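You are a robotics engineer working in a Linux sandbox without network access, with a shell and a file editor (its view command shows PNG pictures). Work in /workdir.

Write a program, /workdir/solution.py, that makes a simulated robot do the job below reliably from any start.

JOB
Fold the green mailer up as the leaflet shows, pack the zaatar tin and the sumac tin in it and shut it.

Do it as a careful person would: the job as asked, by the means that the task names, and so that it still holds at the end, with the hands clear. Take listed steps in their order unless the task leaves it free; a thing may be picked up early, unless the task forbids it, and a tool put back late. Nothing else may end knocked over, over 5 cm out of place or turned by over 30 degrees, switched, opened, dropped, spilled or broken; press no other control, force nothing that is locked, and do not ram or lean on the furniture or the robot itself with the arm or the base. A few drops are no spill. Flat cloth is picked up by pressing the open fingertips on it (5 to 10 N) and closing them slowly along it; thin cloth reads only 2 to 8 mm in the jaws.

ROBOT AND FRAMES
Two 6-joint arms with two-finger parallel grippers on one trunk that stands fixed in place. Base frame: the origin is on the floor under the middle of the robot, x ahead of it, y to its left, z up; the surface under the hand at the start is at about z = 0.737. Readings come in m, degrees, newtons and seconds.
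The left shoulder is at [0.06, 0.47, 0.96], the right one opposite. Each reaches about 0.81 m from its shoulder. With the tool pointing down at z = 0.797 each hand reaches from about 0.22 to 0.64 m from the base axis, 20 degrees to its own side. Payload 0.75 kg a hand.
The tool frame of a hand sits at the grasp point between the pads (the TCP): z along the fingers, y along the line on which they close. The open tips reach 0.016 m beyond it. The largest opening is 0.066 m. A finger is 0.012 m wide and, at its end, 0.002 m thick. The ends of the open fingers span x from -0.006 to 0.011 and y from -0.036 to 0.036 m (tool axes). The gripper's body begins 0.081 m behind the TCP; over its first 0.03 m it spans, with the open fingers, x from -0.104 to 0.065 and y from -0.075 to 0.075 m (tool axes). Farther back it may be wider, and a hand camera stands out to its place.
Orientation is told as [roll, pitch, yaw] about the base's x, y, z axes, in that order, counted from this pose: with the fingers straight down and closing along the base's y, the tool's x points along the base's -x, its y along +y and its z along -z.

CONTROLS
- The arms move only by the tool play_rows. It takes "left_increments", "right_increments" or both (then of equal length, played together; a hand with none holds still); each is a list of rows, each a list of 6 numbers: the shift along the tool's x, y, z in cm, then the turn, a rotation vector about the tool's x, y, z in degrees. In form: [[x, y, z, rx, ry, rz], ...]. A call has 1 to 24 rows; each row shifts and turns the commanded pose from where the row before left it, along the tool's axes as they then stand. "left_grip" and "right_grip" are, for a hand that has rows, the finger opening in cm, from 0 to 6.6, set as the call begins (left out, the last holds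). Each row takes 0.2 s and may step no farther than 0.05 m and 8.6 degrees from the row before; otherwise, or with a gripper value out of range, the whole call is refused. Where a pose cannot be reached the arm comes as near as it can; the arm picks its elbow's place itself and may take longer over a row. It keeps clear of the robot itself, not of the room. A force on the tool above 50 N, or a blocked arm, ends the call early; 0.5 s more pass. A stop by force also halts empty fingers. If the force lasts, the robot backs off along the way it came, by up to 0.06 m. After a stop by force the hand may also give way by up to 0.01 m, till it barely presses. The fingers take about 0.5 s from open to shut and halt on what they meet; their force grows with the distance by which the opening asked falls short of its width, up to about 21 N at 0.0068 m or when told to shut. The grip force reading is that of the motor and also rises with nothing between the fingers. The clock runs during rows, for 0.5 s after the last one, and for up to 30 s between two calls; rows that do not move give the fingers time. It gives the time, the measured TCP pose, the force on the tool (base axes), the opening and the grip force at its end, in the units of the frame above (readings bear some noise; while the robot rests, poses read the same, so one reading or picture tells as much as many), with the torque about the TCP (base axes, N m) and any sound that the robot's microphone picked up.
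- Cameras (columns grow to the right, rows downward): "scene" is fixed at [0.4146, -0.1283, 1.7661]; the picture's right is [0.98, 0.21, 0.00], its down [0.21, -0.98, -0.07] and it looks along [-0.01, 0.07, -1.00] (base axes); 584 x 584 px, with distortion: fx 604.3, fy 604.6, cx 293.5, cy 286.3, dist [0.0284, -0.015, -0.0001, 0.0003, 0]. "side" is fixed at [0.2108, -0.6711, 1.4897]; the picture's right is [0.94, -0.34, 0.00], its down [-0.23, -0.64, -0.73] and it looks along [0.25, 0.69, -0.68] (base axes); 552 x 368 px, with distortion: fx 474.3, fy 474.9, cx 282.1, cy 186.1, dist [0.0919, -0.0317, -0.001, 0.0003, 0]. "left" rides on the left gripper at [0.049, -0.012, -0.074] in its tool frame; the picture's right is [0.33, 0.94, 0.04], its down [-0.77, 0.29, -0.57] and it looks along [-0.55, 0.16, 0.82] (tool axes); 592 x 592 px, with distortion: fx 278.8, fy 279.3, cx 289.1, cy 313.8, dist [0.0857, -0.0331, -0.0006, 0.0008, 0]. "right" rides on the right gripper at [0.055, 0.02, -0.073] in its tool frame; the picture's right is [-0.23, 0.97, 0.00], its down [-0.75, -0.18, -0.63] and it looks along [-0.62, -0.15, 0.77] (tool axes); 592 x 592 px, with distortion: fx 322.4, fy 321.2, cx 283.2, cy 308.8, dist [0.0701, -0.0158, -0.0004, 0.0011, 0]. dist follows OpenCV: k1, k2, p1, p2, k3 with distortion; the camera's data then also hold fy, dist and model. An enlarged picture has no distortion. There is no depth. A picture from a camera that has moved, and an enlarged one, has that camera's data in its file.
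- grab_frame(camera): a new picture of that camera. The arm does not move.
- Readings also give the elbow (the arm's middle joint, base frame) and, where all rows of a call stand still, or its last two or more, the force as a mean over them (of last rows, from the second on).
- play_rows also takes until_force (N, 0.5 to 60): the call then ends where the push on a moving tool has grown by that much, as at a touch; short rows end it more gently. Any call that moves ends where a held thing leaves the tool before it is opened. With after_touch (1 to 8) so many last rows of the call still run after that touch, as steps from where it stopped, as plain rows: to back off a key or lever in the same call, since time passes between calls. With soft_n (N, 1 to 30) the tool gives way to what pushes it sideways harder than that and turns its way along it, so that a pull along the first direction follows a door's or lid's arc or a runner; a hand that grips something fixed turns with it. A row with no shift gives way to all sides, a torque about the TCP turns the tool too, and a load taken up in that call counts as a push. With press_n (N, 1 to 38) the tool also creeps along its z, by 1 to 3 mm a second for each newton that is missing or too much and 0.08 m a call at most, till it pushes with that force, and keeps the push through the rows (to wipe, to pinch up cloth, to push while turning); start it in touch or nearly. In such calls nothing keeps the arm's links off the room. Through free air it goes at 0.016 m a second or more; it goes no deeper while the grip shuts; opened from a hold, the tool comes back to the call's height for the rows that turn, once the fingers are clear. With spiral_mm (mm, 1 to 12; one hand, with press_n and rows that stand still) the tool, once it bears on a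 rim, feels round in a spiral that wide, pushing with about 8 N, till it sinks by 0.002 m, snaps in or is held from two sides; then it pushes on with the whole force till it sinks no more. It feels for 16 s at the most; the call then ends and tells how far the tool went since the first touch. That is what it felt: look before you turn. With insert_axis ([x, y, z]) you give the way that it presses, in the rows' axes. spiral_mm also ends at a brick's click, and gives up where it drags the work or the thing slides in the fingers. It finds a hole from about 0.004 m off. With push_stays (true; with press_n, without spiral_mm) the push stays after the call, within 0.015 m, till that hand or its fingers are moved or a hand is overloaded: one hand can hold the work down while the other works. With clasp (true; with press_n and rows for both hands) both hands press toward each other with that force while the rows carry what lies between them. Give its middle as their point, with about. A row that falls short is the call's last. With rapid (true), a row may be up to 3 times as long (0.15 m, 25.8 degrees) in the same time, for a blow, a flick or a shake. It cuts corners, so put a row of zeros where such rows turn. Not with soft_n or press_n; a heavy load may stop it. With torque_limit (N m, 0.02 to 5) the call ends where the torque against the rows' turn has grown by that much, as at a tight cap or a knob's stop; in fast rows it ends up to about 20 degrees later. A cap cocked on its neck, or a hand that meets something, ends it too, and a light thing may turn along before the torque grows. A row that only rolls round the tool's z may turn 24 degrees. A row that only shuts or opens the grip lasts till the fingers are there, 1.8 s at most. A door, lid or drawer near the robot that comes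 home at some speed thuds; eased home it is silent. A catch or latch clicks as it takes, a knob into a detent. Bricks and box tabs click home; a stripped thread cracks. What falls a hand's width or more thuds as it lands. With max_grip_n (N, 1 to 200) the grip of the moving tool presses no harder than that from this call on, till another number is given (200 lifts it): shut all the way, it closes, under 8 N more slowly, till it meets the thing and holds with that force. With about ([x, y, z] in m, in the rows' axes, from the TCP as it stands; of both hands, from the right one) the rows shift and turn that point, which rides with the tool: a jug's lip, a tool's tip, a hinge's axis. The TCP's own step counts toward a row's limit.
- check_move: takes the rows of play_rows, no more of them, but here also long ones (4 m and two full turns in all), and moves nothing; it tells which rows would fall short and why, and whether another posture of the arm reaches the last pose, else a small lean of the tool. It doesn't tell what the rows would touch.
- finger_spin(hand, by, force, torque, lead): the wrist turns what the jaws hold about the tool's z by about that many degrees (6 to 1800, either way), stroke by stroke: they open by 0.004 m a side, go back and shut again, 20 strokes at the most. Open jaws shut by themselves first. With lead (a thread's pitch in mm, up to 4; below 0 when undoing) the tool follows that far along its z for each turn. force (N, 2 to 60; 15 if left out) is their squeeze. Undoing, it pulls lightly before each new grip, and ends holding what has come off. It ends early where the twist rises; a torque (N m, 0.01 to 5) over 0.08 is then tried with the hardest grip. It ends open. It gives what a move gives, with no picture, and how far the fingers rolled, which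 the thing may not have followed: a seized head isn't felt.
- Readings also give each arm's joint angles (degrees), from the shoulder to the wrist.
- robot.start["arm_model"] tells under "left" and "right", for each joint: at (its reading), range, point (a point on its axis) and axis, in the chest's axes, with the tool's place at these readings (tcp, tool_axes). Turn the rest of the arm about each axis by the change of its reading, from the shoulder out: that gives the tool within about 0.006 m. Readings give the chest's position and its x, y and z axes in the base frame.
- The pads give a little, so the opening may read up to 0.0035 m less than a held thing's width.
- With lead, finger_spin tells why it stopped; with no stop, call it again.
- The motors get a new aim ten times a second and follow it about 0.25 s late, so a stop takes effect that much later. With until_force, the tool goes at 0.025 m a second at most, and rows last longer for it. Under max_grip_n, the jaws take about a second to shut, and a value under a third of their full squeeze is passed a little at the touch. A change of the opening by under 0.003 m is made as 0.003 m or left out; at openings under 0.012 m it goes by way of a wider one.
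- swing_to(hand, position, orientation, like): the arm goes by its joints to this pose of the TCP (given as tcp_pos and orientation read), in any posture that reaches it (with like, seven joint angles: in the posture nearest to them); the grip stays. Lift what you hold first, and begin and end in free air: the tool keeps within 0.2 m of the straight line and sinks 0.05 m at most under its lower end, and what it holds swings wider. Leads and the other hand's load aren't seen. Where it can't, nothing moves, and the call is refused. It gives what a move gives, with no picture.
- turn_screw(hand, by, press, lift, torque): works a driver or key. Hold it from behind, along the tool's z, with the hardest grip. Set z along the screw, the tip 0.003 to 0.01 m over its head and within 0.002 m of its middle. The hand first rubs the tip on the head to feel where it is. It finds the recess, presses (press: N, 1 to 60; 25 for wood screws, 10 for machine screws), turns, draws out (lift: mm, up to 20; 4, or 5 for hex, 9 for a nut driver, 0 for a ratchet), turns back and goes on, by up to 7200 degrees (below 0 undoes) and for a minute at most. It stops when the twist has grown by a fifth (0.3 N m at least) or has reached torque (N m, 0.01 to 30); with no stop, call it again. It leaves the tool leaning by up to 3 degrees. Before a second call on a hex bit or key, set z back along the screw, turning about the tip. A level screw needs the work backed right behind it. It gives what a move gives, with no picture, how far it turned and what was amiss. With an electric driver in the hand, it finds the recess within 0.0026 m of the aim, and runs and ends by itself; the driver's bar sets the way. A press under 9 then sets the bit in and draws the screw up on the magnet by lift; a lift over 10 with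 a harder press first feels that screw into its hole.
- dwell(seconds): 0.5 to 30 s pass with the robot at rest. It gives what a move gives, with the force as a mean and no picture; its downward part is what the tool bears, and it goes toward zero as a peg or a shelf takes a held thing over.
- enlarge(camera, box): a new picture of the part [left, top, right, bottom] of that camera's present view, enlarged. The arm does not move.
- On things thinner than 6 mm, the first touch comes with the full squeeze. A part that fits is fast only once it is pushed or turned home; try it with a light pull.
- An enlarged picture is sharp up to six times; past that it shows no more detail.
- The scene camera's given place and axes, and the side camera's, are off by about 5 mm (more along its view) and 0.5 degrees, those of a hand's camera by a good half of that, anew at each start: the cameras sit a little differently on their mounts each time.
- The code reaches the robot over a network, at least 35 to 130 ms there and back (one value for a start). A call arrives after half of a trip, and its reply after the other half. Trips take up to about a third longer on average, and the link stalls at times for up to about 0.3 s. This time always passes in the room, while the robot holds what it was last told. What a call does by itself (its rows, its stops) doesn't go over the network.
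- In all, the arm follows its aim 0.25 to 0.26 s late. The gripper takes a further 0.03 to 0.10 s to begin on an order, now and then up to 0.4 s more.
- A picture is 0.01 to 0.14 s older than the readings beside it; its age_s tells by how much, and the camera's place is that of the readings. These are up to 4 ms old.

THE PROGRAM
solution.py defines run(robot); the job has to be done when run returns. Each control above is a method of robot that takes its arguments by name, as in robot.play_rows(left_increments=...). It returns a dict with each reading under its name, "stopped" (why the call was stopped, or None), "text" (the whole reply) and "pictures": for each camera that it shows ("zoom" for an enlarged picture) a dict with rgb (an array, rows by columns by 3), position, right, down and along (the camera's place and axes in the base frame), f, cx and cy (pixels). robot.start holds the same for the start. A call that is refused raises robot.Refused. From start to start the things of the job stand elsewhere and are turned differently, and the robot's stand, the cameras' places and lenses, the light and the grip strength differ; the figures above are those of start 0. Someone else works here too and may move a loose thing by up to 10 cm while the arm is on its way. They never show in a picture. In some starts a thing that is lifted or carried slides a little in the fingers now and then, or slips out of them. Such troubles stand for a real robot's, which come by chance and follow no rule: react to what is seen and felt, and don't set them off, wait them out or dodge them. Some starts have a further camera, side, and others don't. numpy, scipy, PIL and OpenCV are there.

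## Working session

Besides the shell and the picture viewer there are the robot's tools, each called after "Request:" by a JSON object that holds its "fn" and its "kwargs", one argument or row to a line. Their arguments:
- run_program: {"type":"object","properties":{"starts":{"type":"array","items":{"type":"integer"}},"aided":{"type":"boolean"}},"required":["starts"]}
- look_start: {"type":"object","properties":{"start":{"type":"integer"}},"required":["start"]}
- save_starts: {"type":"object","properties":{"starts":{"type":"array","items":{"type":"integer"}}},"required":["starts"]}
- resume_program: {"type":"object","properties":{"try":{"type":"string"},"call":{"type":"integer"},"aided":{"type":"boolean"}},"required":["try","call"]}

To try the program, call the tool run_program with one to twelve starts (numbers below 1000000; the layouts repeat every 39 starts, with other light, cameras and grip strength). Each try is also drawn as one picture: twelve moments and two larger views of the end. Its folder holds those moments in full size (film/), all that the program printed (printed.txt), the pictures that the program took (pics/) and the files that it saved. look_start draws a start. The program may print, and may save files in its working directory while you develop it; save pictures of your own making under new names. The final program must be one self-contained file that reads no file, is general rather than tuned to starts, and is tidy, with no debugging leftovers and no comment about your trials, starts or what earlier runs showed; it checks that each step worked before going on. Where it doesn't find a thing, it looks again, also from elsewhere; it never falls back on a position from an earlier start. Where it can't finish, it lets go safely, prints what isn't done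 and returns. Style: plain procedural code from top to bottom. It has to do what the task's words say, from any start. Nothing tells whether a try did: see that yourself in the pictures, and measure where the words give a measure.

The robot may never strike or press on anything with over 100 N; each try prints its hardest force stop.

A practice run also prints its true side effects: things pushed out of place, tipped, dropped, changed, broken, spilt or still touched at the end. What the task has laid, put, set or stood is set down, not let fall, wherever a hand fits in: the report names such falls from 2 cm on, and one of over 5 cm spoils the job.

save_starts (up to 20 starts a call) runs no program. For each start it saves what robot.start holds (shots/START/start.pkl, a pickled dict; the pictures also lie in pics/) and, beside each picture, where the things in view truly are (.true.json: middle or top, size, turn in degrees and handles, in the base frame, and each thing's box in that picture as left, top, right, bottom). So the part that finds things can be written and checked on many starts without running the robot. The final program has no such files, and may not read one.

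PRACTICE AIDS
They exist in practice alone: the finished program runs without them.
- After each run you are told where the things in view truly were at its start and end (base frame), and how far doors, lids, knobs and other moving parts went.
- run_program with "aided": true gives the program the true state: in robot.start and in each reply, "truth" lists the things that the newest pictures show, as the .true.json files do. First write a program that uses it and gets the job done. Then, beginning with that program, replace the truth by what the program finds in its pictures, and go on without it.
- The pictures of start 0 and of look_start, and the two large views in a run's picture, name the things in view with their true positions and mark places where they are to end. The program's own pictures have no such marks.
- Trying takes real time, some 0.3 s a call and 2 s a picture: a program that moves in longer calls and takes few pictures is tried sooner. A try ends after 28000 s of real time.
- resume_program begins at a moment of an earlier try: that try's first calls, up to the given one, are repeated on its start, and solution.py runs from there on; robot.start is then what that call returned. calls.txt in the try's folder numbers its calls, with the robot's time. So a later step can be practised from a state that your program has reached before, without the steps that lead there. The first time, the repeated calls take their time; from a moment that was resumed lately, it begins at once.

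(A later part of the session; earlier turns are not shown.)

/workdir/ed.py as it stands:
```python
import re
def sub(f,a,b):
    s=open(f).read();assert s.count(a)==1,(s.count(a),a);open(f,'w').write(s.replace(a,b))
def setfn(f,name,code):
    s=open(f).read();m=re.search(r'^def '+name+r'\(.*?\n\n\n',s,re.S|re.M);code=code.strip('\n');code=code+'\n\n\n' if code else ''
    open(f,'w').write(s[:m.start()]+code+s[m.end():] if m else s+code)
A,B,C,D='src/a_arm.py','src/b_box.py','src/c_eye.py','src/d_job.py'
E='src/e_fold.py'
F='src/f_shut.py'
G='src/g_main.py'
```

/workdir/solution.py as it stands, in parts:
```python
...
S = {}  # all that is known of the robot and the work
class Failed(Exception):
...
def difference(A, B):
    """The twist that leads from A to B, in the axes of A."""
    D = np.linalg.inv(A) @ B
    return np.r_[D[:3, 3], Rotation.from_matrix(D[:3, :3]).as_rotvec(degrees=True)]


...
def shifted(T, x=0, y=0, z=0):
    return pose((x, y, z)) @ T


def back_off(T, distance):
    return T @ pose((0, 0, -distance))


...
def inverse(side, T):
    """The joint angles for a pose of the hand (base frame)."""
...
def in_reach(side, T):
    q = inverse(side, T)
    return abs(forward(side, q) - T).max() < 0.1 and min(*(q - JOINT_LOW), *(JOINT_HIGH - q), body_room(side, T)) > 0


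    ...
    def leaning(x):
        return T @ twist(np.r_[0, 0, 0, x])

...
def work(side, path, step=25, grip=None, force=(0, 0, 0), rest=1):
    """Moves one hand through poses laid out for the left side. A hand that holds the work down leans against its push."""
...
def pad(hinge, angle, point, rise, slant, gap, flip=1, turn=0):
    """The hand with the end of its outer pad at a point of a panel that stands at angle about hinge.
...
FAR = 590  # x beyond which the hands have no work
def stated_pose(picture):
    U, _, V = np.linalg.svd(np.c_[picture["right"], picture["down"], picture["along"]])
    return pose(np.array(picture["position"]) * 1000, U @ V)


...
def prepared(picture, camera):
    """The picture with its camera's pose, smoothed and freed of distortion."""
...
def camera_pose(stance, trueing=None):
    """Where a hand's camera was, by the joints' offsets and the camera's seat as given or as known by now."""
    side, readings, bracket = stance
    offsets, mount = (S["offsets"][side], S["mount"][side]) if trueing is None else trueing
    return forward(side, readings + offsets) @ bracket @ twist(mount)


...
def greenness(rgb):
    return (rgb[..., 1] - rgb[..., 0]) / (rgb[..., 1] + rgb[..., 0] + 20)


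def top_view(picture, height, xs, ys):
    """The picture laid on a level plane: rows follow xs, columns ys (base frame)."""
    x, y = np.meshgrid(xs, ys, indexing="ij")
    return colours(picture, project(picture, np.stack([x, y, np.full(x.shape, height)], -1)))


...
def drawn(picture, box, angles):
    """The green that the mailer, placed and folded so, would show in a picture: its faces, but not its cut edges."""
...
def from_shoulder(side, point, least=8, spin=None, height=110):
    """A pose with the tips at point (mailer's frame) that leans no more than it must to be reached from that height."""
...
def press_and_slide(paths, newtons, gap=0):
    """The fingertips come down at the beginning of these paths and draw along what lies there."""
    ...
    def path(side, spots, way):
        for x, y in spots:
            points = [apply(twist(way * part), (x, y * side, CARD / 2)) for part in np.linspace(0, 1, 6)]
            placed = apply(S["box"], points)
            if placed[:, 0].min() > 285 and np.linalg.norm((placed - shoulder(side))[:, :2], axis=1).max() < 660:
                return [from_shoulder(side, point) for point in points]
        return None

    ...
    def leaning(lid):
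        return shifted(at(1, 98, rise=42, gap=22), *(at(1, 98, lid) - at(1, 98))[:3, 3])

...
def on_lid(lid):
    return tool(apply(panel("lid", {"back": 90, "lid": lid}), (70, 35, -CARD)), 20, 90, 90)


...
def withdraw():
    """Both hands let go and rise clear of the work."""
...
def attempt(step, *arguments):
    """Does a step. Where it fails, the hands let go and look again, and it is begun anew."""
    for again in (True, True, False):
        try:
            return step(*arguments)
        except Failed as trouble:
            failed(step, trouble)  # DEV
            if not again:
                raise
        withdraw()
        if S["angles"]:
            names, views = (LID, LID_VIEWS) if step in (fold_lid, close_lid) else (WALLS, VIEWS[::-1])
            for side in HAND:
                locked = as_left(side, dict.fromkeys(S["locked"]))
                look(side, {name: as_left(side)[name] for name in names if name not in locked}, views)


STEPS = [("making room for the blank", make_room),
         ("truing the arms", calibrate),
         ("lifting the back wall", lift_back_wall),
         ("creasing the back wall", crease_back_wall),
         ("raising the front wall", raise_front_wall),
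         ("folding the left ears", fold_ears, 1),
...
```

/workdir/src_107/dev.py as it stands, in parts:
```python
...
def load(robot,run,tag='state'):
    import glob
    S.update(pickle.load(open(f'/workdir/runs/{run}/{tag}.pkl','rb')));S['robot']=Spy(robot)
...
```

```bash
cd /workdir && cat src/d_job.py src/f_shut.py
```

```text
# ---------------------------------------------------------------- getting ready

def park(*sides):
    move({side: np.linalg.inv(S["box"]) @ mirrored(tool((330, 380, 960), 0, 0, -30), side) for side in sides}, 45)
    for side in sides:
        pin(side)


def from_shoulder(side, point, least=8, spin=None, height=110):
    """A pose with the tips at point (mailer's frame) that leans no more than it must to be reached from that height."""
    for toward in azimuth(apply(np.linalg.inv(S["box"]), shoulder(side)) - point) + side * np.arange(0, 81, 20):
        for lean in sorted(range(-28, 45, 4), key=lambda lean: abs(lean - least)):
            T = tool(point, lean, toward, toward + 180 if spin is None else spin)
            if all(in_reach(side, S["box"] @ shifted(near, out * cos(toward), out * sin(toward), z))
                   for near, z in ((T, -25), (T, 100), (back_off(T, height), 0)) for out in (-15, 15)):
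                return T
    raise Failed(f"the {HAND[side]} arm does not reach")


def look_down(point, height, spin=None):
    """A picture of the left hand's camera with the tips that high over a point (base frame)."""
    point = apply(np.linalg.inv(S["box"]), point)
    move({1: back_off(from_shoulder(1, point + (0, 0, 30), 0, spin, height - 30), height - 30)}, 45, {1: 66}, rest=2)
    return hand_picture(1)


def in_mailer(point):
    return bool(S["locked"]) and (abs(apply(np.linalg.inv(S["box"]), point)[:2]) < (59, 90)).all()


def tin_top(x, y):
    """The top of a tin that stands at this place: on the board, in the mailer or on the table."""
    point = np.array([x, y, S["table"] + TIN])
    if "board" not in S or (abs(apply(np.linalg.inv(S["board"]), point)[:2]) < S["board size"] / 2).all():
        return point + (0, 0, BOARD)
    return point + (0, 0, CARD * in_mailer(point))


def find_tin(name):
    """Looks for a tin where it was last seen, then in the whole room, then from other places; ends close over it."""
    for place in (S["tins"].get(name), "scene", (380, 170), (330, 320), (500, 250), (280, 60)):
        if isinstance(place, str):
            park(1)
            found = seek_tin(room_picture(place), name, tin_top(380, 150), 300)
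        elif place is not None:
            found = seek_tin(look_down(tin_top(*place[:2]), 160), name, tin_top(*place[:2]), 180)
        if place is not None and found is not None:
            if not in_mailer(found):
                found = seek_tin(look_down(found, 70), name, tin_top(*found[:2]), 130)
            if found is not None:
                S["tins"][name] = found
                return found
    raise Failed(f"the {name} tin is not to be seen")


def board_pictures(places):
    """Pictures of these places, one after the other: from the room, then from the left hand."""
    park(1)
    yield room_picture()
    for (height, turn), ends in product(((180, 0), (210, 30), (210, -30)), places):
        spin = (azimuth(ends[1] - ends[0]) + 50) % 180 - 140 + turn
        yield look_down(np.mean(ends, 0) - rot("z", spin)[:, 0] * 20, height, spin)


def find_board(places):
    """Notes the board's pose and size. Each of the places where it may lie is a pair of points along it."""
    for picture in board_pictures(places):
        tins = [seek_tin(picture, name, top, 40) for name, top in S["tins"].items()]
        if any(top is None for top in tins):
            continue
        picture["smooth"][hands_mask(picture, tins) > 0] = np.nan
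        found = [seek_board(picture, [(*end[:2], S["table"] + BOARD) for end in tins or ends]) for ends in places]
        board, size, score = max(found, key=lambda fit: fit[2])
        log('board',picture.get('side',0),board[:2,3],round(heading(board)),size,round(score,2))  # DEV
        if score > (0.45 if tins and "side" in picture else 0.6):
            S.setdefault("first sight", (picture.get("stance"), picture["pose"], board))
            # The close looks at the tins tell better where things lie for the arm than a look from this high.
            error = np.mean(tins, 0) - np.mean(places[0], 0) if tins else np.zeros(3)
            S["board"], S["board size"] = pose(-error) @ board, size
            return
    raise Failed("the board is not to be seen")


def board_home():
    """Where the board lay at first, by what has since been learnt of the camera that saw it."""
    stance, camera, board = S["first sight"]
    return (camera_pose(stance) @ np.linalg.inv(camera) if stance else S["mount"].get("scene", pose())) @ board


def right_edge(board):
    return board[1, 3] - abs(board[1, :2]) @ S["board size"] / 2


def press_and_slide(paths, newtons, gap=0):
    """The fingertips come down at the beginning of these paths and draw along what lies there."""
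    move({side: shifted(path[0], z=110) for side, path in paths.items()}, 45, dict.fromkeys(paths, gap), rest=0)
    move({side: shifted(path[0], z=25) for side, path in paths.items()}, rest=0)
    found = touch_down({side: shifted(path[0], z=4) for side, path in paths.items()}, min(22, 2 * newtons + 4))
    slide({side: [pose((found[side] - path[0])[:3, 3]) @ T for T in path] for side, path in paths.items()}, newtons)
    show('slid', paths)  # DEV
    lift_off(paths, 110)


def feel_table(x, y):
    """Feels for the table at this place and notes its height. Tells whether it is there."""
    T = from_shoulder(1, np.array([x, y, S["table"]]))
    move({1: [shifted(T, z=110), shifted(T, z=28)]}, 35, {1: 0})
    heights = []
    for z in range(24, -28, -2):
        move({1: shifted(T, z=z)}, rest=0)
        heights.append(here(1)[2, 3])
        there = len(heights) > 2 and heights[-3] - heights[-1] < 1.3
        if there:
            S["table"] = heights[-1]
            break
    log('table',np.round(heights[-4:],1),there)  # DEV
    lift_off([1], 110)
    return there


def board_weight():
    """The middle of the weight of the board and the tins on it."""
    return np.mean([S["board"][:3, 3]] * 2 + list(S["tins"].values()), 0)


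def drag_board(way):
    """Slides the board by a free spot near its middle, but off its left end, which may jut over the table's edge."""
    spots = np.mgrid[-120:121:3, -60:61:3, :1].reshape(3, -1).T
    margin, spots = (S["board size"] / 2 - abs(spots[:, :2])).min(1), apply(S["board"], spots)
    room = np.min([margin] + [np.linalg.norm((spots - top)[:, :2], axis=1) - 36 for top in S["tins"].values()], 0)
    x, y = (spots - board_weight()).T[:2]
    near_trunk = np.maximum(280 - spots[:, 0] - min(way[0], 0), 0)
    spot = spots[np.argmax(np.minimum(room, 16) - np.hypot(x, y / 2) / 8 - np.maximum(y, 0) / 3 - near_trunk / 5)]
    spin = azimuth(spot + way / 2 - shoulder(1))
    press_and_slide({1: [from_shoulder(1, spot + way * part, 8, spin) for part in np.linspace(0, 1, 6)]}, 20 if S["tins"] else 13)
    return way


def push_board(way, turn=0):
    """Pushes the board with two fingers against the edge that suits this way, or drags it where they can't get there.

    Gives the way that it has gone.
    """
    quarters = round((azimuth(way) - heading(S["board"])) / 90)
    frame = S["board"] @ level((0, 0, -BOARD, 90 * quarters))
    far = np.linalg.norm(way) if S["tins"] else way @ frame[:3, 0]
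    turn = np.clip(turn, -far / 8, far / 8)
    behind = -S["board size"][quarters % 2] / 2 - 8, apply(np.linalg.inv(frame), board_weight())[1], 0
    frames = [frame @ pose((-18, 0, 0))]
    frames += [frame @ level((*rot("z", turn * part / 2)[:, 0] * far * part, turn * part)) for part in np.linspace(0, 1, 6)]
    for lean, spin in product(sorted(range(-22, 23, 4), key=lambda lean: abs(lean - (15 if S["tins"] else -7))), (0, 180)):
        path = [T @ tool(behind, lean, 180, spin) for T in frames]
        rolls = [inverse(1, T)[5] for T in path]
        if path[0][0, 3] < FAR - 70 and np.ptp(rolls) < 180 and all(in_reach(1, shifted(T, z=z)) for T in path for z in (-15, 110)):
            break
    else:
        return drag_board(way)
    log('push',way,quarters,lean,spin)  # DEV
    if S["tins"]:  # the arm is not trued yet and feels its way along the table
        press_and_slide({1: path}, 7, 56)
    else:
        work(1, [shifted(path[0], z=110), shifted(path[0], z=25)], 40, 66, rest=0)
        work(1, [shifted(T, z=3) for T in path], 10, force=frame[:3, 0])
        lift_off([1], 110)
    return (frames[-1] - frame)[:3, 3]


def clear_board(limit):
    """Slides the board, with the tins on it, to the left till it lies beyond y = limit or as far as the table goes.

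    Gives the y up to which the table is then free.
    """
    S["box"] = pose()
    for slides in range(5):
        tins = np.array([find_tin(name) for name in TINS])
        find_board([tins])
        middle = board_weight()
        way = np.array([np.clip(middle[0], 330, 430) - middle[0], limit + 10 - right_edge(S["board"]), 0])
        while not slides and way[1] > 100 and not feel_table(*(middle + way + (0, 50, 0))[:2]):
            limit, way[1] = limit - 25, way[1] - 25
        if way[1] < 12 and way[0] < 40:
            return limit
        gone = push_board(way * (0, 1, 0)) if slides and way[1] >= 12 else drag_board(np.maximum(way, (-np.inf, 0, 0)))
        S["tins"] = {name: top + gone for name, top in S["tins"].items()}
    raise Failed("the board does not slide aside")


def find_blank():
    park(*HAND)
    for name in ("scene", "side", "scene"):
        if name in S["robot"].start["pictures"]:
            box, score = seek_blank(room_picture(name), S["table"] + CARD / 2)
            log('blank',box[:2,3],round(heading(box)),round(score,2))  # DEV
            if score > 0.5:
                return box
    raise Failed("the mailer is not to be seen")


def drag_blank(goal):
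    """The hands press on flat parts of the blank and slide it to goal (base frame), or one of them toward it."""
    way = difference(S["box"], goal)

    def path(side, spots, way):
        for x, y in spots:
            points = [apply(twist(way * part), (x, y * side, CARD / 2)) for part in np.linspace(0, 1, 6)]
            placed = apply(S["box"], points)
            if placed[:, 0].min() > 285 and np.linalg.norm((placed - shoulder(side))[:, :2], axis=1).max() < 660:
                return [from_shoulder(side, point) for point in points]
        return None

    paths = {side: path(side, ((0, 150), (30, 180), (85, 110), (175, 80)), way) for side in HAND}
    if not all(paths.values()):
        side, way = (1 if S["box"][1, 3] > 0 else -1), way * (0.7, 0.7, 0, 0, 0, 0)
        paths = {side: path(side, ((85, 0), (170, 0)), way)}
    if not all(paths.values()):
        raise Failed("the blank is out of reach")
    press_and_slide(paths, 12)
    S["box"] = S["box"] @ twist(way)


def close_to(goal, shift, turn):
    way = difference(S["box"], goal)
    return np.linalg.norm(way[:2]) < shift and abs(way[5]) < turn


def make_room():
    """Brings the blank to where both hands reach all of it."""
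    free = clear_board(min(-35, find_blank()[1, 3] + 245) + 238)
    goal = level((308, free - 238, S["table"] + CARD / 2, 0))
    for _ in range(5):
        S["box"] = find_blank()
        if close_to(goal, 14, 6):
            return
        drag_blank(goal)
    raise Failed("the blank does not slide to its place")


def calibrate():
    """Each hand looks at the flat blank in many postures; from that the arms and cameras are trued."""
    views = []
    for side in HAND:
        for lean, toward, spin in ((15, 120, -58), (35, 90, -100), (25, 90, -155), (5, 120, -188), (20, 180, -130),
                                   (20, -90, -90), (20, -90, 0), (5, 120, 72), (35, 90, 90), (40, 90, 0)):
            T = tool((35, 115 if toward < 0 else 50, 0), lean, toward, spin) @ pose((20, 0, -170))
            move({side: mirrored(T, side)}, 45, grip={side: 66}, rest=2)
            picture = hand_picture(side)
            camera, information, count = fit_camera(picture, S["box"], (45, 30, 20, 12, 6, 3, 3))
            S.setdefault('dbg',[]).append((picture,S['moving'][side].copy(),count,side,camera))  # DEV
            if count > 50:
                views.append(dict(side=side, stance=picture["stance"], seen=np.linalg.inv(S["box"]) @ camera, information=information))
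                views[-1]['moving']=S['moving'][side].copy()  # DEV
        park(side)
    check(all(sum(view["side"] == side for view in views) > 6 for side in HAND), "the blank is not seen well")
    misfit = solve_calibration(views)
    log('cal',round(misfit,2),len(views),min(d[2] for d in S['dbg']),S['offsets'],S['mount']);S['views']=views;S.pop('dbg')  # DEV
    check(misfit < 2, "the views of the blank do not agree")
    S["table"] = S["box"][2, 3] - CARD / 2
    seen, score = seek_blank(room_picture(), S["box"][2, 3])
    if score > 0.5:
        S["mount"]["scene"] = S["box"] @ np.linalg.inv(seen)


# ---------------------------------------------------------------- packing and shutting

def carry(side, goal):
    """The hand that holds the mailer slides it to goal (base frame)."""
    way = difference(S["box"], goal)
    move({side: [twist(way * part) @ aimed(side) for part in np.linspace(0, 1, 5)]}, 12, force={side: (0, 0, -2)})
    S["box"] = goal


def grasping(top, turn=0):
    """The left hand round a tin whose top is there (mailer's frame)."""
    return level((*top, turn)) @ tool((2, 0, -17), 15, 180, 180)


def take_tin(name):
    """Grips a tin where its neighbour and the trunk leave room. Gives the hand's pose."""
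    top, other = (apply(np.linalg.inv(S["box"]), S["tins"][which]) for which in (name, TINS[name == TINS[0]]))

    def ease(turn):
        T = grasping(top, turn)
        fingers = apply(T, [(x, y, -12) for x in (-10, 10) for y in (-40, 40)])
        room = min(np.linalg.norm((fingers - other)[:, :2], axis=1).min() - 29, 20)
        return room - abs(turn - 60) / 20 - 100 * (not all(in_reach(1, S["box"] @ shifted(T, z=z)) for z in (0, 70)))

    turn = max(range(0, 281, 10), key=ease)
    work(1, [shifted(grasping(top, turn), z=z) for z in (70, 45)], 35, 66, rest=2)
    seen = ring_middle(hand_picture(1), S["tins"][name])
    log('tin', name, turn, None if seen is None else seen - S["tins"][name])  # DEV
    check(seen is not None and np.linalg.norm(seen - S["tins"][name]) < 8, f"the {name} tin has been moved")
    pick = grasping(apply(np.linalg.inv(S["box"]), seen), turn)
    work(1, [shifted(pick, z=38), shifted(pick, z=26)], 6)
    show('above', [1])  # DEV
    pick = shifted(pick, *0.7 * (aimed(1) - here(1))[:2, 3])
    work(1, shifted(pick, z=6), 6)
    show('at', [1])  # DEV
    check(here(1)[2, 3] < pick[2, 3] + 12, f"a finger has come down on the {name} tin")
    work(1, pick, 6)
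    work(1, pick, grip=0, rest=4)
    show(('grip', opening(1)), [1])  # DEV
    check(opening(1) > 42, f"the fingers missed the {name} tin")
    return pick


def set_tin_down(place):
    work(1, shifted(place, z=8), 6, rest=0)
    down = touch_down({1: shifted(place, z=2)}, 8)[1]
    show(('down', opening(1)), [1])  # DEV
    check(opening(1) > 42, "the tin slipped out of the fingers")
    work(1, down, grip=min(66, opening(1) + 9), rest=3)
    work(1, [back_off(down, 25), back_off(down, 110)], 12, rest=2)


def pack_tin(name):
    """Takes a tin from where it stands, carries it low and sets it down in the mailer's free half."""
    other = S["tins"][TINS[name == TINS[0]]]
    taken = apply(np.linalg.inv(S["box"]), other)[1] if in_mailer(other) else 33
    top = np.array([6, np.clip(taken - np.copysign(70, taken), -48, 48), CARD / 2 + TIN])
    pick, place = take_tin(name), grasping(top)
    beside = shifted(place, -25, 150 - top[1])
    past_wing = [shifted(pick, z=40), shifted(beside, 0, np.clip(pick[1, 3] - 150, 0, 110), 45)]
    try:
        work(1, past_wing + [shifted(beside, z=45)], 20, rest=0)
        check(opening(1) > 42, "the tin slipped out of the fingers")
        work(1, [shifted(beside, 0, -10, 74), shifted(place, -20, 40 - top[1], 74), shifted(place, -4, 0, 30)], 20)
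    except Failed:
        if opening(1) > 42:
            work(1, [shifted(T, z=30) for T in (here(1), *past_wing[::-1], pick)], 20)
            set_tin_down(pick)
        raise
    show(('over', opening(1)), [1])  # DEV
    S["tins"][name] = apply(S["box"], top)
    set_tin_down(place)
    seen = ring_middle(hand_picture(1), S["tins"][name])
    log('set', None if seen is None else seen - S["tins"][name])  # DEV
    check(seen is not None, f"the {name} tin does not stand where it was set down")


def fold_wings():
    """Both hands fold the wings in, and lower the lid till the side walls keep them.

    The right hand keeps its wing pinched and carries the lid; the left one makes room and only leans a pad on its wing.
    """
    name, angles = ("wing", 1), dict(S["angles"])

    def at(side, wing, lid=0, rise=None, gap=CARD):
        hinge, slant = crease(name, {**angles, "lid": lid}), -62 if side > 0 else -78
        return mirrored(pad(hinge, wing, (28, -82, -CARD / 2), rise or wing, slant, gap) @ pose((6, 0, 0)), side)

    def leaning(lid):
        return shifted(at(1, 98, rise=42, gap=22), *(at(1, 98, lid) - at(1, 98))[:3, 3])

    start = {side: angles["wing", side] for side in HAND}
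    for distances, step, grip, rest in (((90, 35), 35, 38, 0), ((0,), 8, 38, 1), ((0,), 8, 0, 4)):
        move({side: [back_off(at(side, start[side], angles["lid"]), d) for d in distances] for side in HAND},
             step, dict.fromkeys(HAND, grip), rest=rest)
    zshow(('pinch', opening(1), opening(-1)), 0)  # DEV
    check(min(map(opening, HAND)) > 0.8, "the fingers missed a wing")
    for left, right in ((45, 35), (102, 35), (58, 58), (46, 98)):
        goal = {1: left, -1: right}
        move({side: [at(side, a) for a in np.linspace(start[side], goal[side], 7)[1:]] for side in HAND},
             force=dict.fromkeys(HAND, (0, 0, -4)), rest=0)
        start = goal
    zshow((left, right), 0)  # DEV
    move({1: leaning(0), -1: at(-1, 98)}, 6, {1: 22}, {1: (0, -3, -1), -1: (0, 0, -8)})
    zshow('fork', 0)  # DEV
    lids = np.linspace(0, 36, 9)
    move({1: [leaning(lid) for lid in lids], -1: [at(-1, 98, lid) for lid in lids]}, 6, force={1: (0, -3, -1), -1: (-1, 0, -9)})
    zshow(36, 0)  # DEV
    work(1, [shifted(leaning(36), y=8), shifted(back_off(leaning(36), 20), y=25), shifted(on_lid(50), 0, 110, 40)], 15, rest=0)
    last = at(-1, 90, 50)
    move({-1: [at(-1, 92, 43), last]}, 6, force={-1: (0, 0, -6)}, rest=0)
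    work(1, [shifted(on_lid(50), 10, 0, 30), on_lid(48)], 15, 0, rest=0)
    work(1, on_lid(50), force=(-1, 0, -4))
    move({-1: last}, grip={-1: 16}, rest=2)
    zshow('open', 0)  # DEV
    move({-1: [back_off(last, 26), shifted(back_off(last, 26), y=-45), shifted(last, 0, -100, 60)]}, 12, rest=0)
    work(1, [on_lid(lid) for lid in (56, 62, 68)], 8, force=(0, 0, -7))
    zshow('down', 1)  # DEV
    work(1, [on_lid(lid) for lid in (62, 56, 52)], 8, force=(0, 0, -2))


def on_lid(lid):
    return tool(apply(panel("lid", {"back": 90, "lid": lid}), (70, 35, -CARD)), 20, 90, 90)


def bend_tuck():
    """While the left hand bears on the lid, the right one takes the tuck flap by its side and twists it round its crease."""
    angles = dict(S["angles"])

    def at(tuck):
        return pinching("tuck", tuck, (32, 65), 80, -1, angles)

    def twist_through(tucks, shares):
        move({1: [on_lid(52)] * len(tucks), -1: [mirrored(at(tuck), -1) for tuck in tucks]},
             force={1: [(0, 0, -2 - 4 * share) for share in shares], -1: [(0, 0, 4 * share) for share in shares]})

    work(-1, [back_off(at(angles["tuck"]), distance) for distance in (80, 30)], 35, 26, rest=0)
    pinch(-1, at(angles["tuck"]))
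    twist_through(np.linspace(angles["tuck"], 104, 12), np.minimum(np.arange(12) / 2, 1))
    zshow('twisted', 0)  # DEV
    twist_through(np.linspace(104, 52, 6), np.linspace(1, 0, 6))
    work(-1, at(52), grip=40, rest=3)
    work(-1, [back_off(at(52), 40), shifted(back_off(at(52), 70), z=50)], 15, rest=0)


def press_lid():
    """The left fingertips press the lid so low that the wings' friction keeps it half shut, and leave it."""
    work(1, [on_lid(lid) for lid in (58, 64, 70, 76)], 8, force=(0, 0, -8))
    zshow('deep', 1)  # DEV
    work(1, [on_lid(lid) for lid in (70, 64, 58, 52)], 8, force=(0, 0, -2), rest=0)
    work(1, [shifted(on_lid(52), 5, 0, 20), shifted(on_lid(52), 20, 80, 60)], 15, rest=0)


def raise_lid():
    """Lifts a lid that is too low for its tuck flap to pass the front wall. The left hand bears on the side wall."""
    def hook(lid, below):
        return level_fingers(apply(panel("tuck", {**S["angles"], "lid": lid}), (24, 62, 0)) - (0, 0, 17 + below))

    holding, under = level_fingers((-35, 88, 58)), shifted(hook(S["angles"]["lid"], 12), -4)
    work(1, [shifted(holding, y=60, z=70), shifted(holding, y=25, z=10), shifted(holding, z=8)], 15, 0)
    touch_down({1: holding}, 12)
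    work(-1, [shifted(under, 0, 90, 80), shifted(under, y=45)], 35, 0, rest=0)
    work(-1, [under] + [hook(lid, 0) for lid in np.linspace(S["angles"]["lid"], 48, 6)], 8)
    zshow('raised', 0)  # DEV
    work(-1, [shifted(hook(48, 25), -8), shifted(hook(48, 25), -8, 50), shifted(hook(48, 0), 0, 90, 30)], 12, rest=0)
    work(1, [shifted(holding, z=8), shifted(holding, y=25, z=12), shifted(holding, y=60, z=70)], 15, rest=0)


def shut_lid():
    """The right hand backs the mailer. One left finger leads the tuck flap inside the front wall, the other presses the lid."""
    angles, gap = dict(S["angles"]), 45
    backing = tool((63, 16, 46), 56, 68, -112)

    def astride(lid, tuck):
        return pad(crease("tuck", {**angles, "lid": lid}), tuck, (34, -6, -CARD / 2), -33, 14, -gap)

    def follow(path, newtons, down):
        push = np.array([(-cos(lid + tuck), 0, -sin(lid + tuck)) for lid, tuck in path]) * np.reshape(newtons, (-1, 1))
        move({1: [astride(*both) for both in path], -1: [mirrored(backing, -1)] * len(path)}, 4,
             force={1: push - (0, 0, down), -1: push * (-0.8, 0, 0)})

    start, bent = (angles["lid"], angles["tuck"]), (55, 120)
    work(-1, [shifted(backing, 10, 60, 90), shifted(backing, 10, 0, 30)], 35, 0, rest=0)
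    work(-1, [shifted(backing, 10), backing], 8)
    work(1, [shifted(astride(*start), 0, 60, 50), shifted(astride(*start), z=20)], 35, gap, rest=0)
    zshow('backed', 0)  # DEV
    follow(np.linspace(start, bent, 12), np.minimum(np.arange(12) * 0.7, 5), 0)
    zshow('bent', 0)  # DEV
    follow(np.linspace(bent, (72, 114), 4)[1:], 4, 6)
    zshow('low', 0)  # DEV
    follow([(72, 114)], 4, 6 + np.clip((here(1) - aimed(1))[2, 3], 0, 8))
    zshow('in', 0)  # DEV

    def pressing(lid):
        point = apply(panel("lid", {**angles, "lid": lid}), (80, -6, -CARD / 2))
        return pad(pose(point), 0, (0, 0, 0), np.interp(lid, (72, 78, 90), (118, 92, 84)), 14, gap)

    move({1: [pressing(lid) for lid in (74, 78, 84, 90)], -1: [mirrored(backing, -1)] * 4}, 3, force={1: (0, 0, -8)})
    work(1, pressing(90), force=(0, 0, -18))
    zshow('home', 1)  # DEV
    work(-1, [shifted(backing, 10), shifted(backing, 10, 0, 30), shifted(backing, 10, 90, 80)], 20, rest=0)
    lift_off([1], 100)
```

```bash
cd /workdir && cat b.sh; cat > final.sh <<'EOF'
cat src/[a-g]_*.py | sed -e 's/STEPS\[done:\]\[:2\]))  # DEV \[:2\]/STEPS[done:]))/' | grep -v '# DEV' > solution.py
python -m pyflakes solution.py 2>&1 | head; wc solution.py; awk 'length>130' solution.py | wc -l
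EOF
sh final.sh; python - <<'EOF'
import ast,re,collections
src=open('solution.py').read();t=ast.parse(src)
names=collections.Counter(n.id for n in ast.walk(t) if isinstance(n,ast.Name) and isinstance(n.ctx,ast.Load))
import builtins
defs=set()
for n in ast.walk(t):
    if isinstance(n,(ast.FunctionDef,ast.ClassDef)):
        defs.add(n.name)
        if not names[n.name]: print('unused fn',n.name)
    if isinstance(n,ast.arg): defs.add(n.arg)
    if isinstance(n,ast.Name) and isinstance(n.ctx,ast.Store): defs.add(n.id)
    if isinstance(n,ast.alias): defs.add(n.asname or n.name)
    if isinstance(n,ast.ExceptHandler): defs.add(n.name)
print('undefined',[n for n in names if n not in defs and not hasattr(builtins,n)])
for f in t.body:
    if isinstance(f,ast.FunctionDef):
        st={n.id for n in ast.walk(f) if isinstance(n,ast.Name) and isinstance(n.ctx,ast.Store)}|{a.arg for a in ast.walk(f) if isinstance(a,ast.arg)}
        ld={n.id for n in ast.walk(f) if isinstance(n,ast.Name) and isinstance(n.ctx,ast.Load)}
        if st-ld-{'_'}: print(f.name,'unused',st-ld-{'_'})
    if isinstance(f,ast.Assign):
        for n in ast.walk(f.targets[0]):
            if isinstance(n,ast.Name) and not names[n.id]: print('unused const',n.id)
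print(collections.Counter(re.findall(r'S\["([a-z ]+)"\]',src)))
EOF
awk 'length>125 {print length": "$0}' solution.py | cut -c1-150
```

```text
cat src/a_arm.py src/b_box.py src/c_eye.py src/d_job.py src/e_fold.py src/f_shut.py src/g_main.py src/dev.py > solution.py; echo "OPT.update($1)" >> solution.py; [ -n "$2" ] && cat $2 >> solution.py; python -m py_compile solution.py
python3.13: No module named pyflakes
 1811 11544 86391 solution.py
2
unused fn run
undefined []
Counter({'box': 46, 'angles': 31, 'tins': 21, 'board': 12, 'locked': 11, 'reply': 9, 'force': 9, 'table': 8, 'aim': 7, 'command': 7, 'robot': 7, 'clicks': 6, 'offsets': 5, 'mount': 5, 'board size': 5, 'adrift': 3, 'moving': 3, 'packed': 2, 'model': 1, 'first sight': 1})
129:     """How far the gripper's body keeps off the trunk, in truth and as the robot reads it, allowing for a push that lowers it."""
129:         return np.concatenate([view["whiten"] @ difference(placed @ view["seen"], camera_pose(view["stance"], own[view["side"]]))
126:             miss = (drawn(picture, shifted(box, *picture["pose"][:3, :2] @ slip), angles) - picture["card"]) * picture["free"]
130:     press_and_slide({1: [from_shoulder(1, spot + way * part, 8, spin) for part in np.linspace(0, 1, 6)]}, 20 if S["tins"] else 13)
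132:         if path[0][0, 3] < FAR - 70 and np.ptp(rolls) < 180 and all(in_reach(1, shifted(T, z=z)) for T in path for z in (-15, 110)):
135:                 views.append(dict(side=side, stance=picture["stance"], seen=np.linalg.inv(S["box"]) @ camera, information=information))
128:     move({1: [leaning(lid) for lid in lids], -1: [at(-1, 98, lid) for lid in lids]}, 6, force={1: (0, -3, -1), -1: (-1, 0, -9)})
127:     work(1, [shifted(leaning(36), y=8), shifted(back_off(leaning(36), 20), y=25), shifted(on_lid(50), 0, 110, 40)], 15, rest=0)
128:     """The right hand backs the mailer. One left finger leads the tuck flap inside the front wall, the other presses the lid."""
```

```bash
cd /workdir; ls runs | head -30; ls runs/001*/pics | head -30; ls tmp/*leaf* 2>/dev/null
```

```text
003_start10
004_start0
005_start0
005_start19
006_start32
007_start27
007_start32
008_start32
009_start32
010_start32
011_start32
012_start32
013_start32
014_start32
015_start27
016_start27
017_start27
018_start27
019_start27
020_start27
021_start27
022_start27
023_start27
024_start27
025_start27
026_start27
027_start27
028_start27
029_start27
030_start27ls: cannot access 'runs/001*/pics': No such file or directory
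```

```bash
cd /workdir && ls shots/3 shots/3/pics; python - <<'EOF'
import json,glob
from PIL import Image
import numpy as np
ims=[]
for s in range(39):
    f=glob.glob(f'shots/{s}/pics/*scene.true.json')
    if not f: print('none',s);continue
    T=json.load(open(f[0]))
    T=T if isinstance(T,list) else T.get('things',T)
    if s==3: print([t['name'] for t in T if 'mailer' not in t['name']])
EOF
```

```text
shots/3:
pics
start.pkl

shots/3/pics:
000_left.json
000_left.png
000_left.true.json
000_right.json
000_right.png
000_right.true.json
000_scene.json
000_scene.png
000_scene.true.json
000_side.json
000_side.png
000_side.true.json
['zaatar tin', 'sumac tin', 'narrow beech board']
```

```bash
cd /workdir && python - <<'EOF'
import cv2,numpy as np,pickle,sys
sys.path.insert(0,'.')
import solution as s
tiles=[]
for k in range(0,39,2):
    st=pickle.load(open(f'shots/{k}/start.pkl','rb'));p=st['pictures']['scene']
    p=s.prepared(p,s.stated_pose(p))
    xs,ys=np.arange(900,480,-1.),np.arange(600,-600,-1.)
    v=np.nan_to_num(s.top_view(p,742,xs,ys))
    g=(s.greenness(v)>0.06).astype(np.float32);w=(v.min(2)>170).astype(np.float32)
    sc=np.minimum(cv2.blur(g,(150,100))*3,cv2.blur(w,(150,100)))*(cv2.blur(g,(60,60))<.5)
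    sc[330:]=0
    _,_,_,(j,i)=cv2.minMaxLoc(sc)
    V=np.pad(v,((130,130),(170,170),(0,0)))
    tiles.append(V[i:i+260,j:j+340])
M=np.vstack([np.hstack(tiles[i:i+5]) for i in range(0,20,5)])
cv2.imwrite('tmp/leaf.png',M[...,::-1].astype(np.uint8))
EOF
```

```text
(no output)
```

View /workdir/tmp/leaf.png

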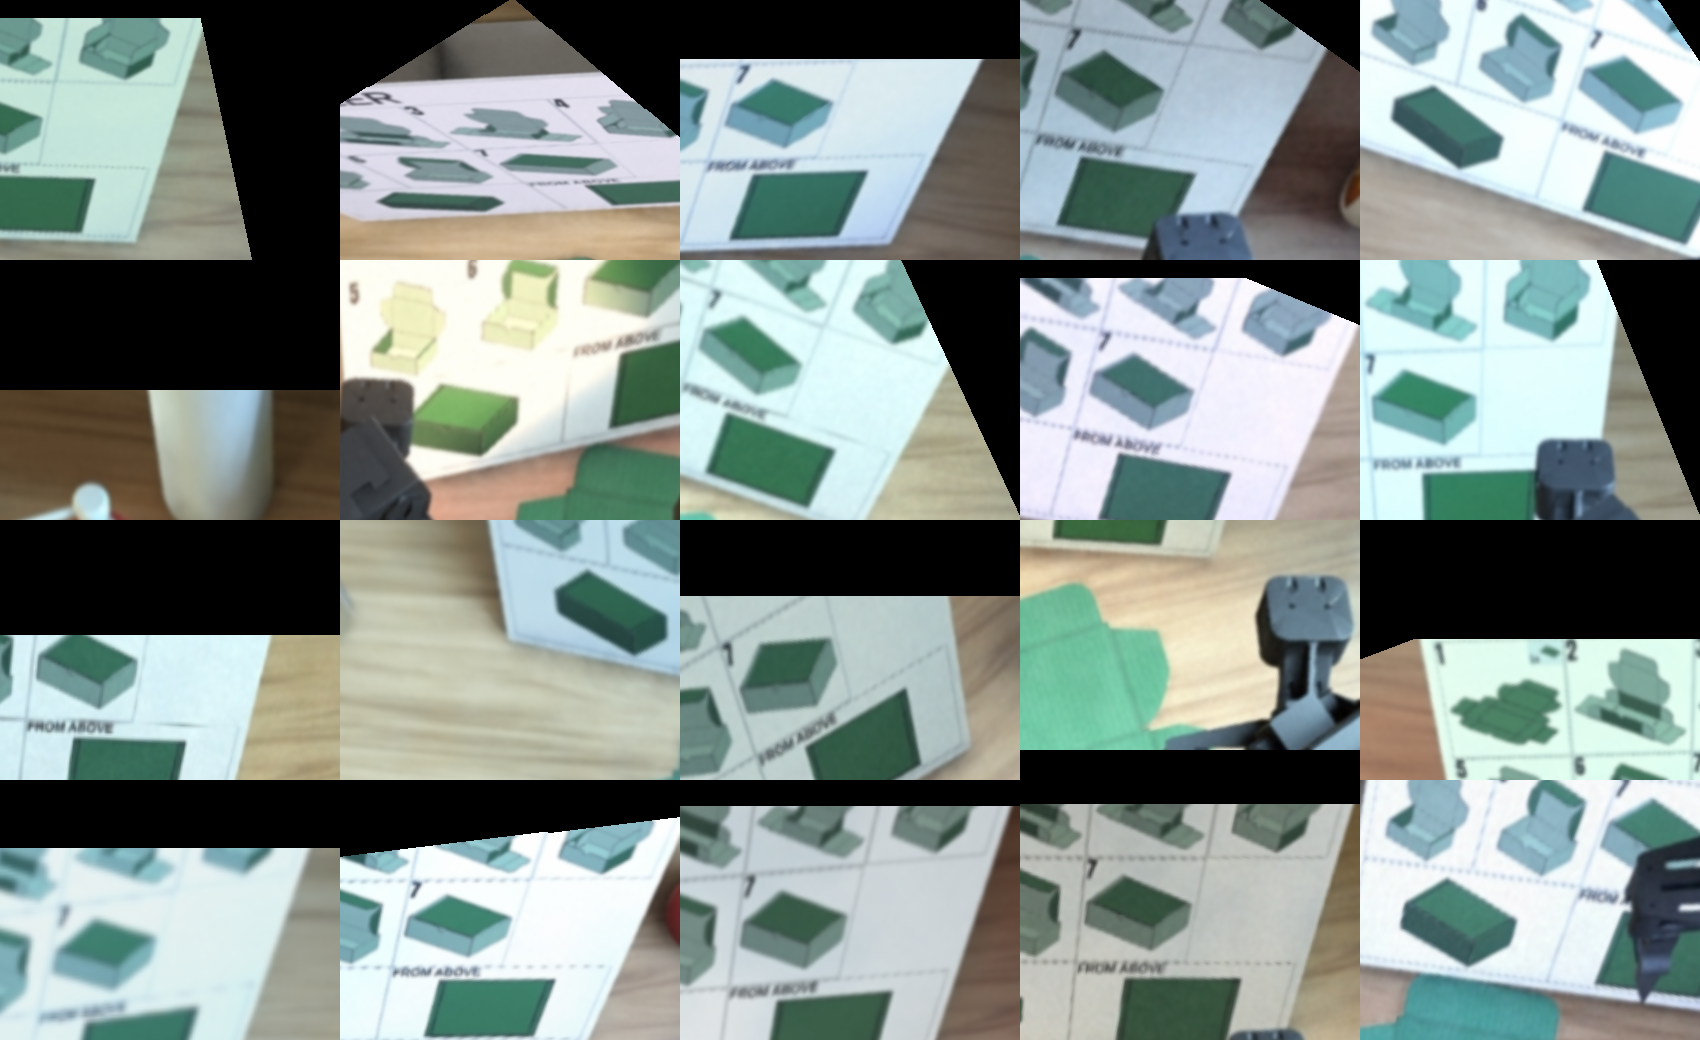

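```bash
cd /workdir && cat > tmp/e.py <<'EOF'
from ed import *
sub(A,'''    """How far the gripper's body keeps off the trunk, in truth and as the robot reads it, allowing for a push that lowers it."""''',
'''    """How far the gripper's body keeps off the trunk, both in fact and as the robot reads it."""''')
sub(C,'''        return np.concatenate([view["whiten"] @ difference(placed @ view["seen"], camera_pose(view["stance"], own[view["side"]]))
                               for view in views] + [x / ([1, 1, 1, 2, 2, 3, 3, 3, 3, 0.4, 0.4, 0.4] * 2 + [30] * 4)])
''','''        parts = [view["whiten"] @ difference(placed @ view["seen"], camera_pose(view["stance"], own[view["side"]]))
                 for view in views]
        return np.concatenate(parts + [x / ([1, 1, 1, 2, 2, 3, 3, 3, 3, 0.4, 0.4, 0.4] * 2 + [30] * 4)])
''')
sub(C,'''            miss = (drawn(picture, shifted(box, *picture["pose"][:3, :2] @ slip), angles) - picture["card"]) * picture["free"]
''','''            green = drawn(picture, shifted(box, *picture["pose"][:3, :2] @ slip), angles)
            miss = (green - picture["card"]) * picture["free"]
''')
sub(D,'''    press_and_slide({1: [from_shoulder(1, spot + way * part, 8, spin) for part in np.linspace(0, 1, 6)]}, 20 if S["tins"] else 13)
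''','''    path = [from_shoulder(1, spot + way * part, 8, spin) for part in np.linspace(0, 1, 6)]
    press_and_slide({1: path}, 20 if S["tins"] else 13)
''')
sub(D,'''        rolls = [inverse(1, T)[5] for T in path]
        if path[0][0, 3] < FAR - 70 and np.ptp(rolls) < 180 and all(in_reach(1, shifted(T, z=z)) for T in path for z in (-15, 110)):
''','''        reached = all(in_reach(1, shifted(T, z=z)) for T in path for z in (-15, 110))
        if reached and path[0][0, 3] < FAR - 70 and np.ptp([inverse(1, T)[5] for T in path]) < 180:
''')
sub(D,'''                views.append(dict(side=side, stance=picture["stance"], seen=np.linalg.inv(S["box"]) @ camera, information=information))
''','''                seen = np.linalg.inv(S["box"]) @ camera
                views.append(dict(side=side, stance=picture["stance"], seen=seen, information=information))
''')
sub(F,'''for lid in lids]}, 6, force={1: (0, -3, -1), -1: (-1, 0, -9)})''','''for lid in lids]}, 6,
         force={1: (0, -3, -1), -1: (-1, 0, -9)})''')
sub(F,'''    work(1, [shifted(leaning(36), y=8), shifted(back_off(leaning(36), 20), y=25), shifted(on_lid(50), 0, 110, 40)], 15, rest=0)
''','''    away = [shifted(leaning(36), y=8), shifted(back_off(leaning(36), 20), y=25), shifted(on_lid(50), 0, 110, 40)]
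    work(1, away, 15, rest=0)
''')
sub(F,'''    """The right hand backs the mailer. One left finger leads the tuck flap inside the front wall, the other presses the lid."""''',
'''    """One left finger leads the tuck flap inside the front wall, the other presses the lid. The right hand backs them."""''')
sub(G,'''            if not again:
                raise
        withdraw()''','''            if not again:
                raise
            print(f"Beginning the step anew: {trouble}.")
        withdraw()''')
EOF
PYTHONPATH=. python tmp/e.py; sed -i 's/python -m pyflakes solution.py 2>&1 | head;/python -m py_compile solution.py;/' final.sh; sh final.sh; rm -rf src_110; cp -r src src_110; python - <<'EOF'
import glob
done=sorted({int(d.split('start')[1])%39 for r in('102','107') for d in glob.glob(f'/workdir/runs/{r}_*')});print(done)
print([(k,195+k) for k in range(39) if k not in done])
EOF
```

```text
 1818 11557 86518 solution.py
0
[0, 1, 2, 3, 5, 7, 11, 13, 14, 17, 19, 20, 21, 23, 24, 25, 26, 30, 32, 33, 36, 38]
[(4, 199), (6, 201), (8, 203), (9, 204), (10, 205), (12, 207), (15, 210), (16, 211), (18, 213), (22, 217), (27, 222), (28, 223), (29, 224), (31, 226), (34, 229), (35, 230), (37, 232)]
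```

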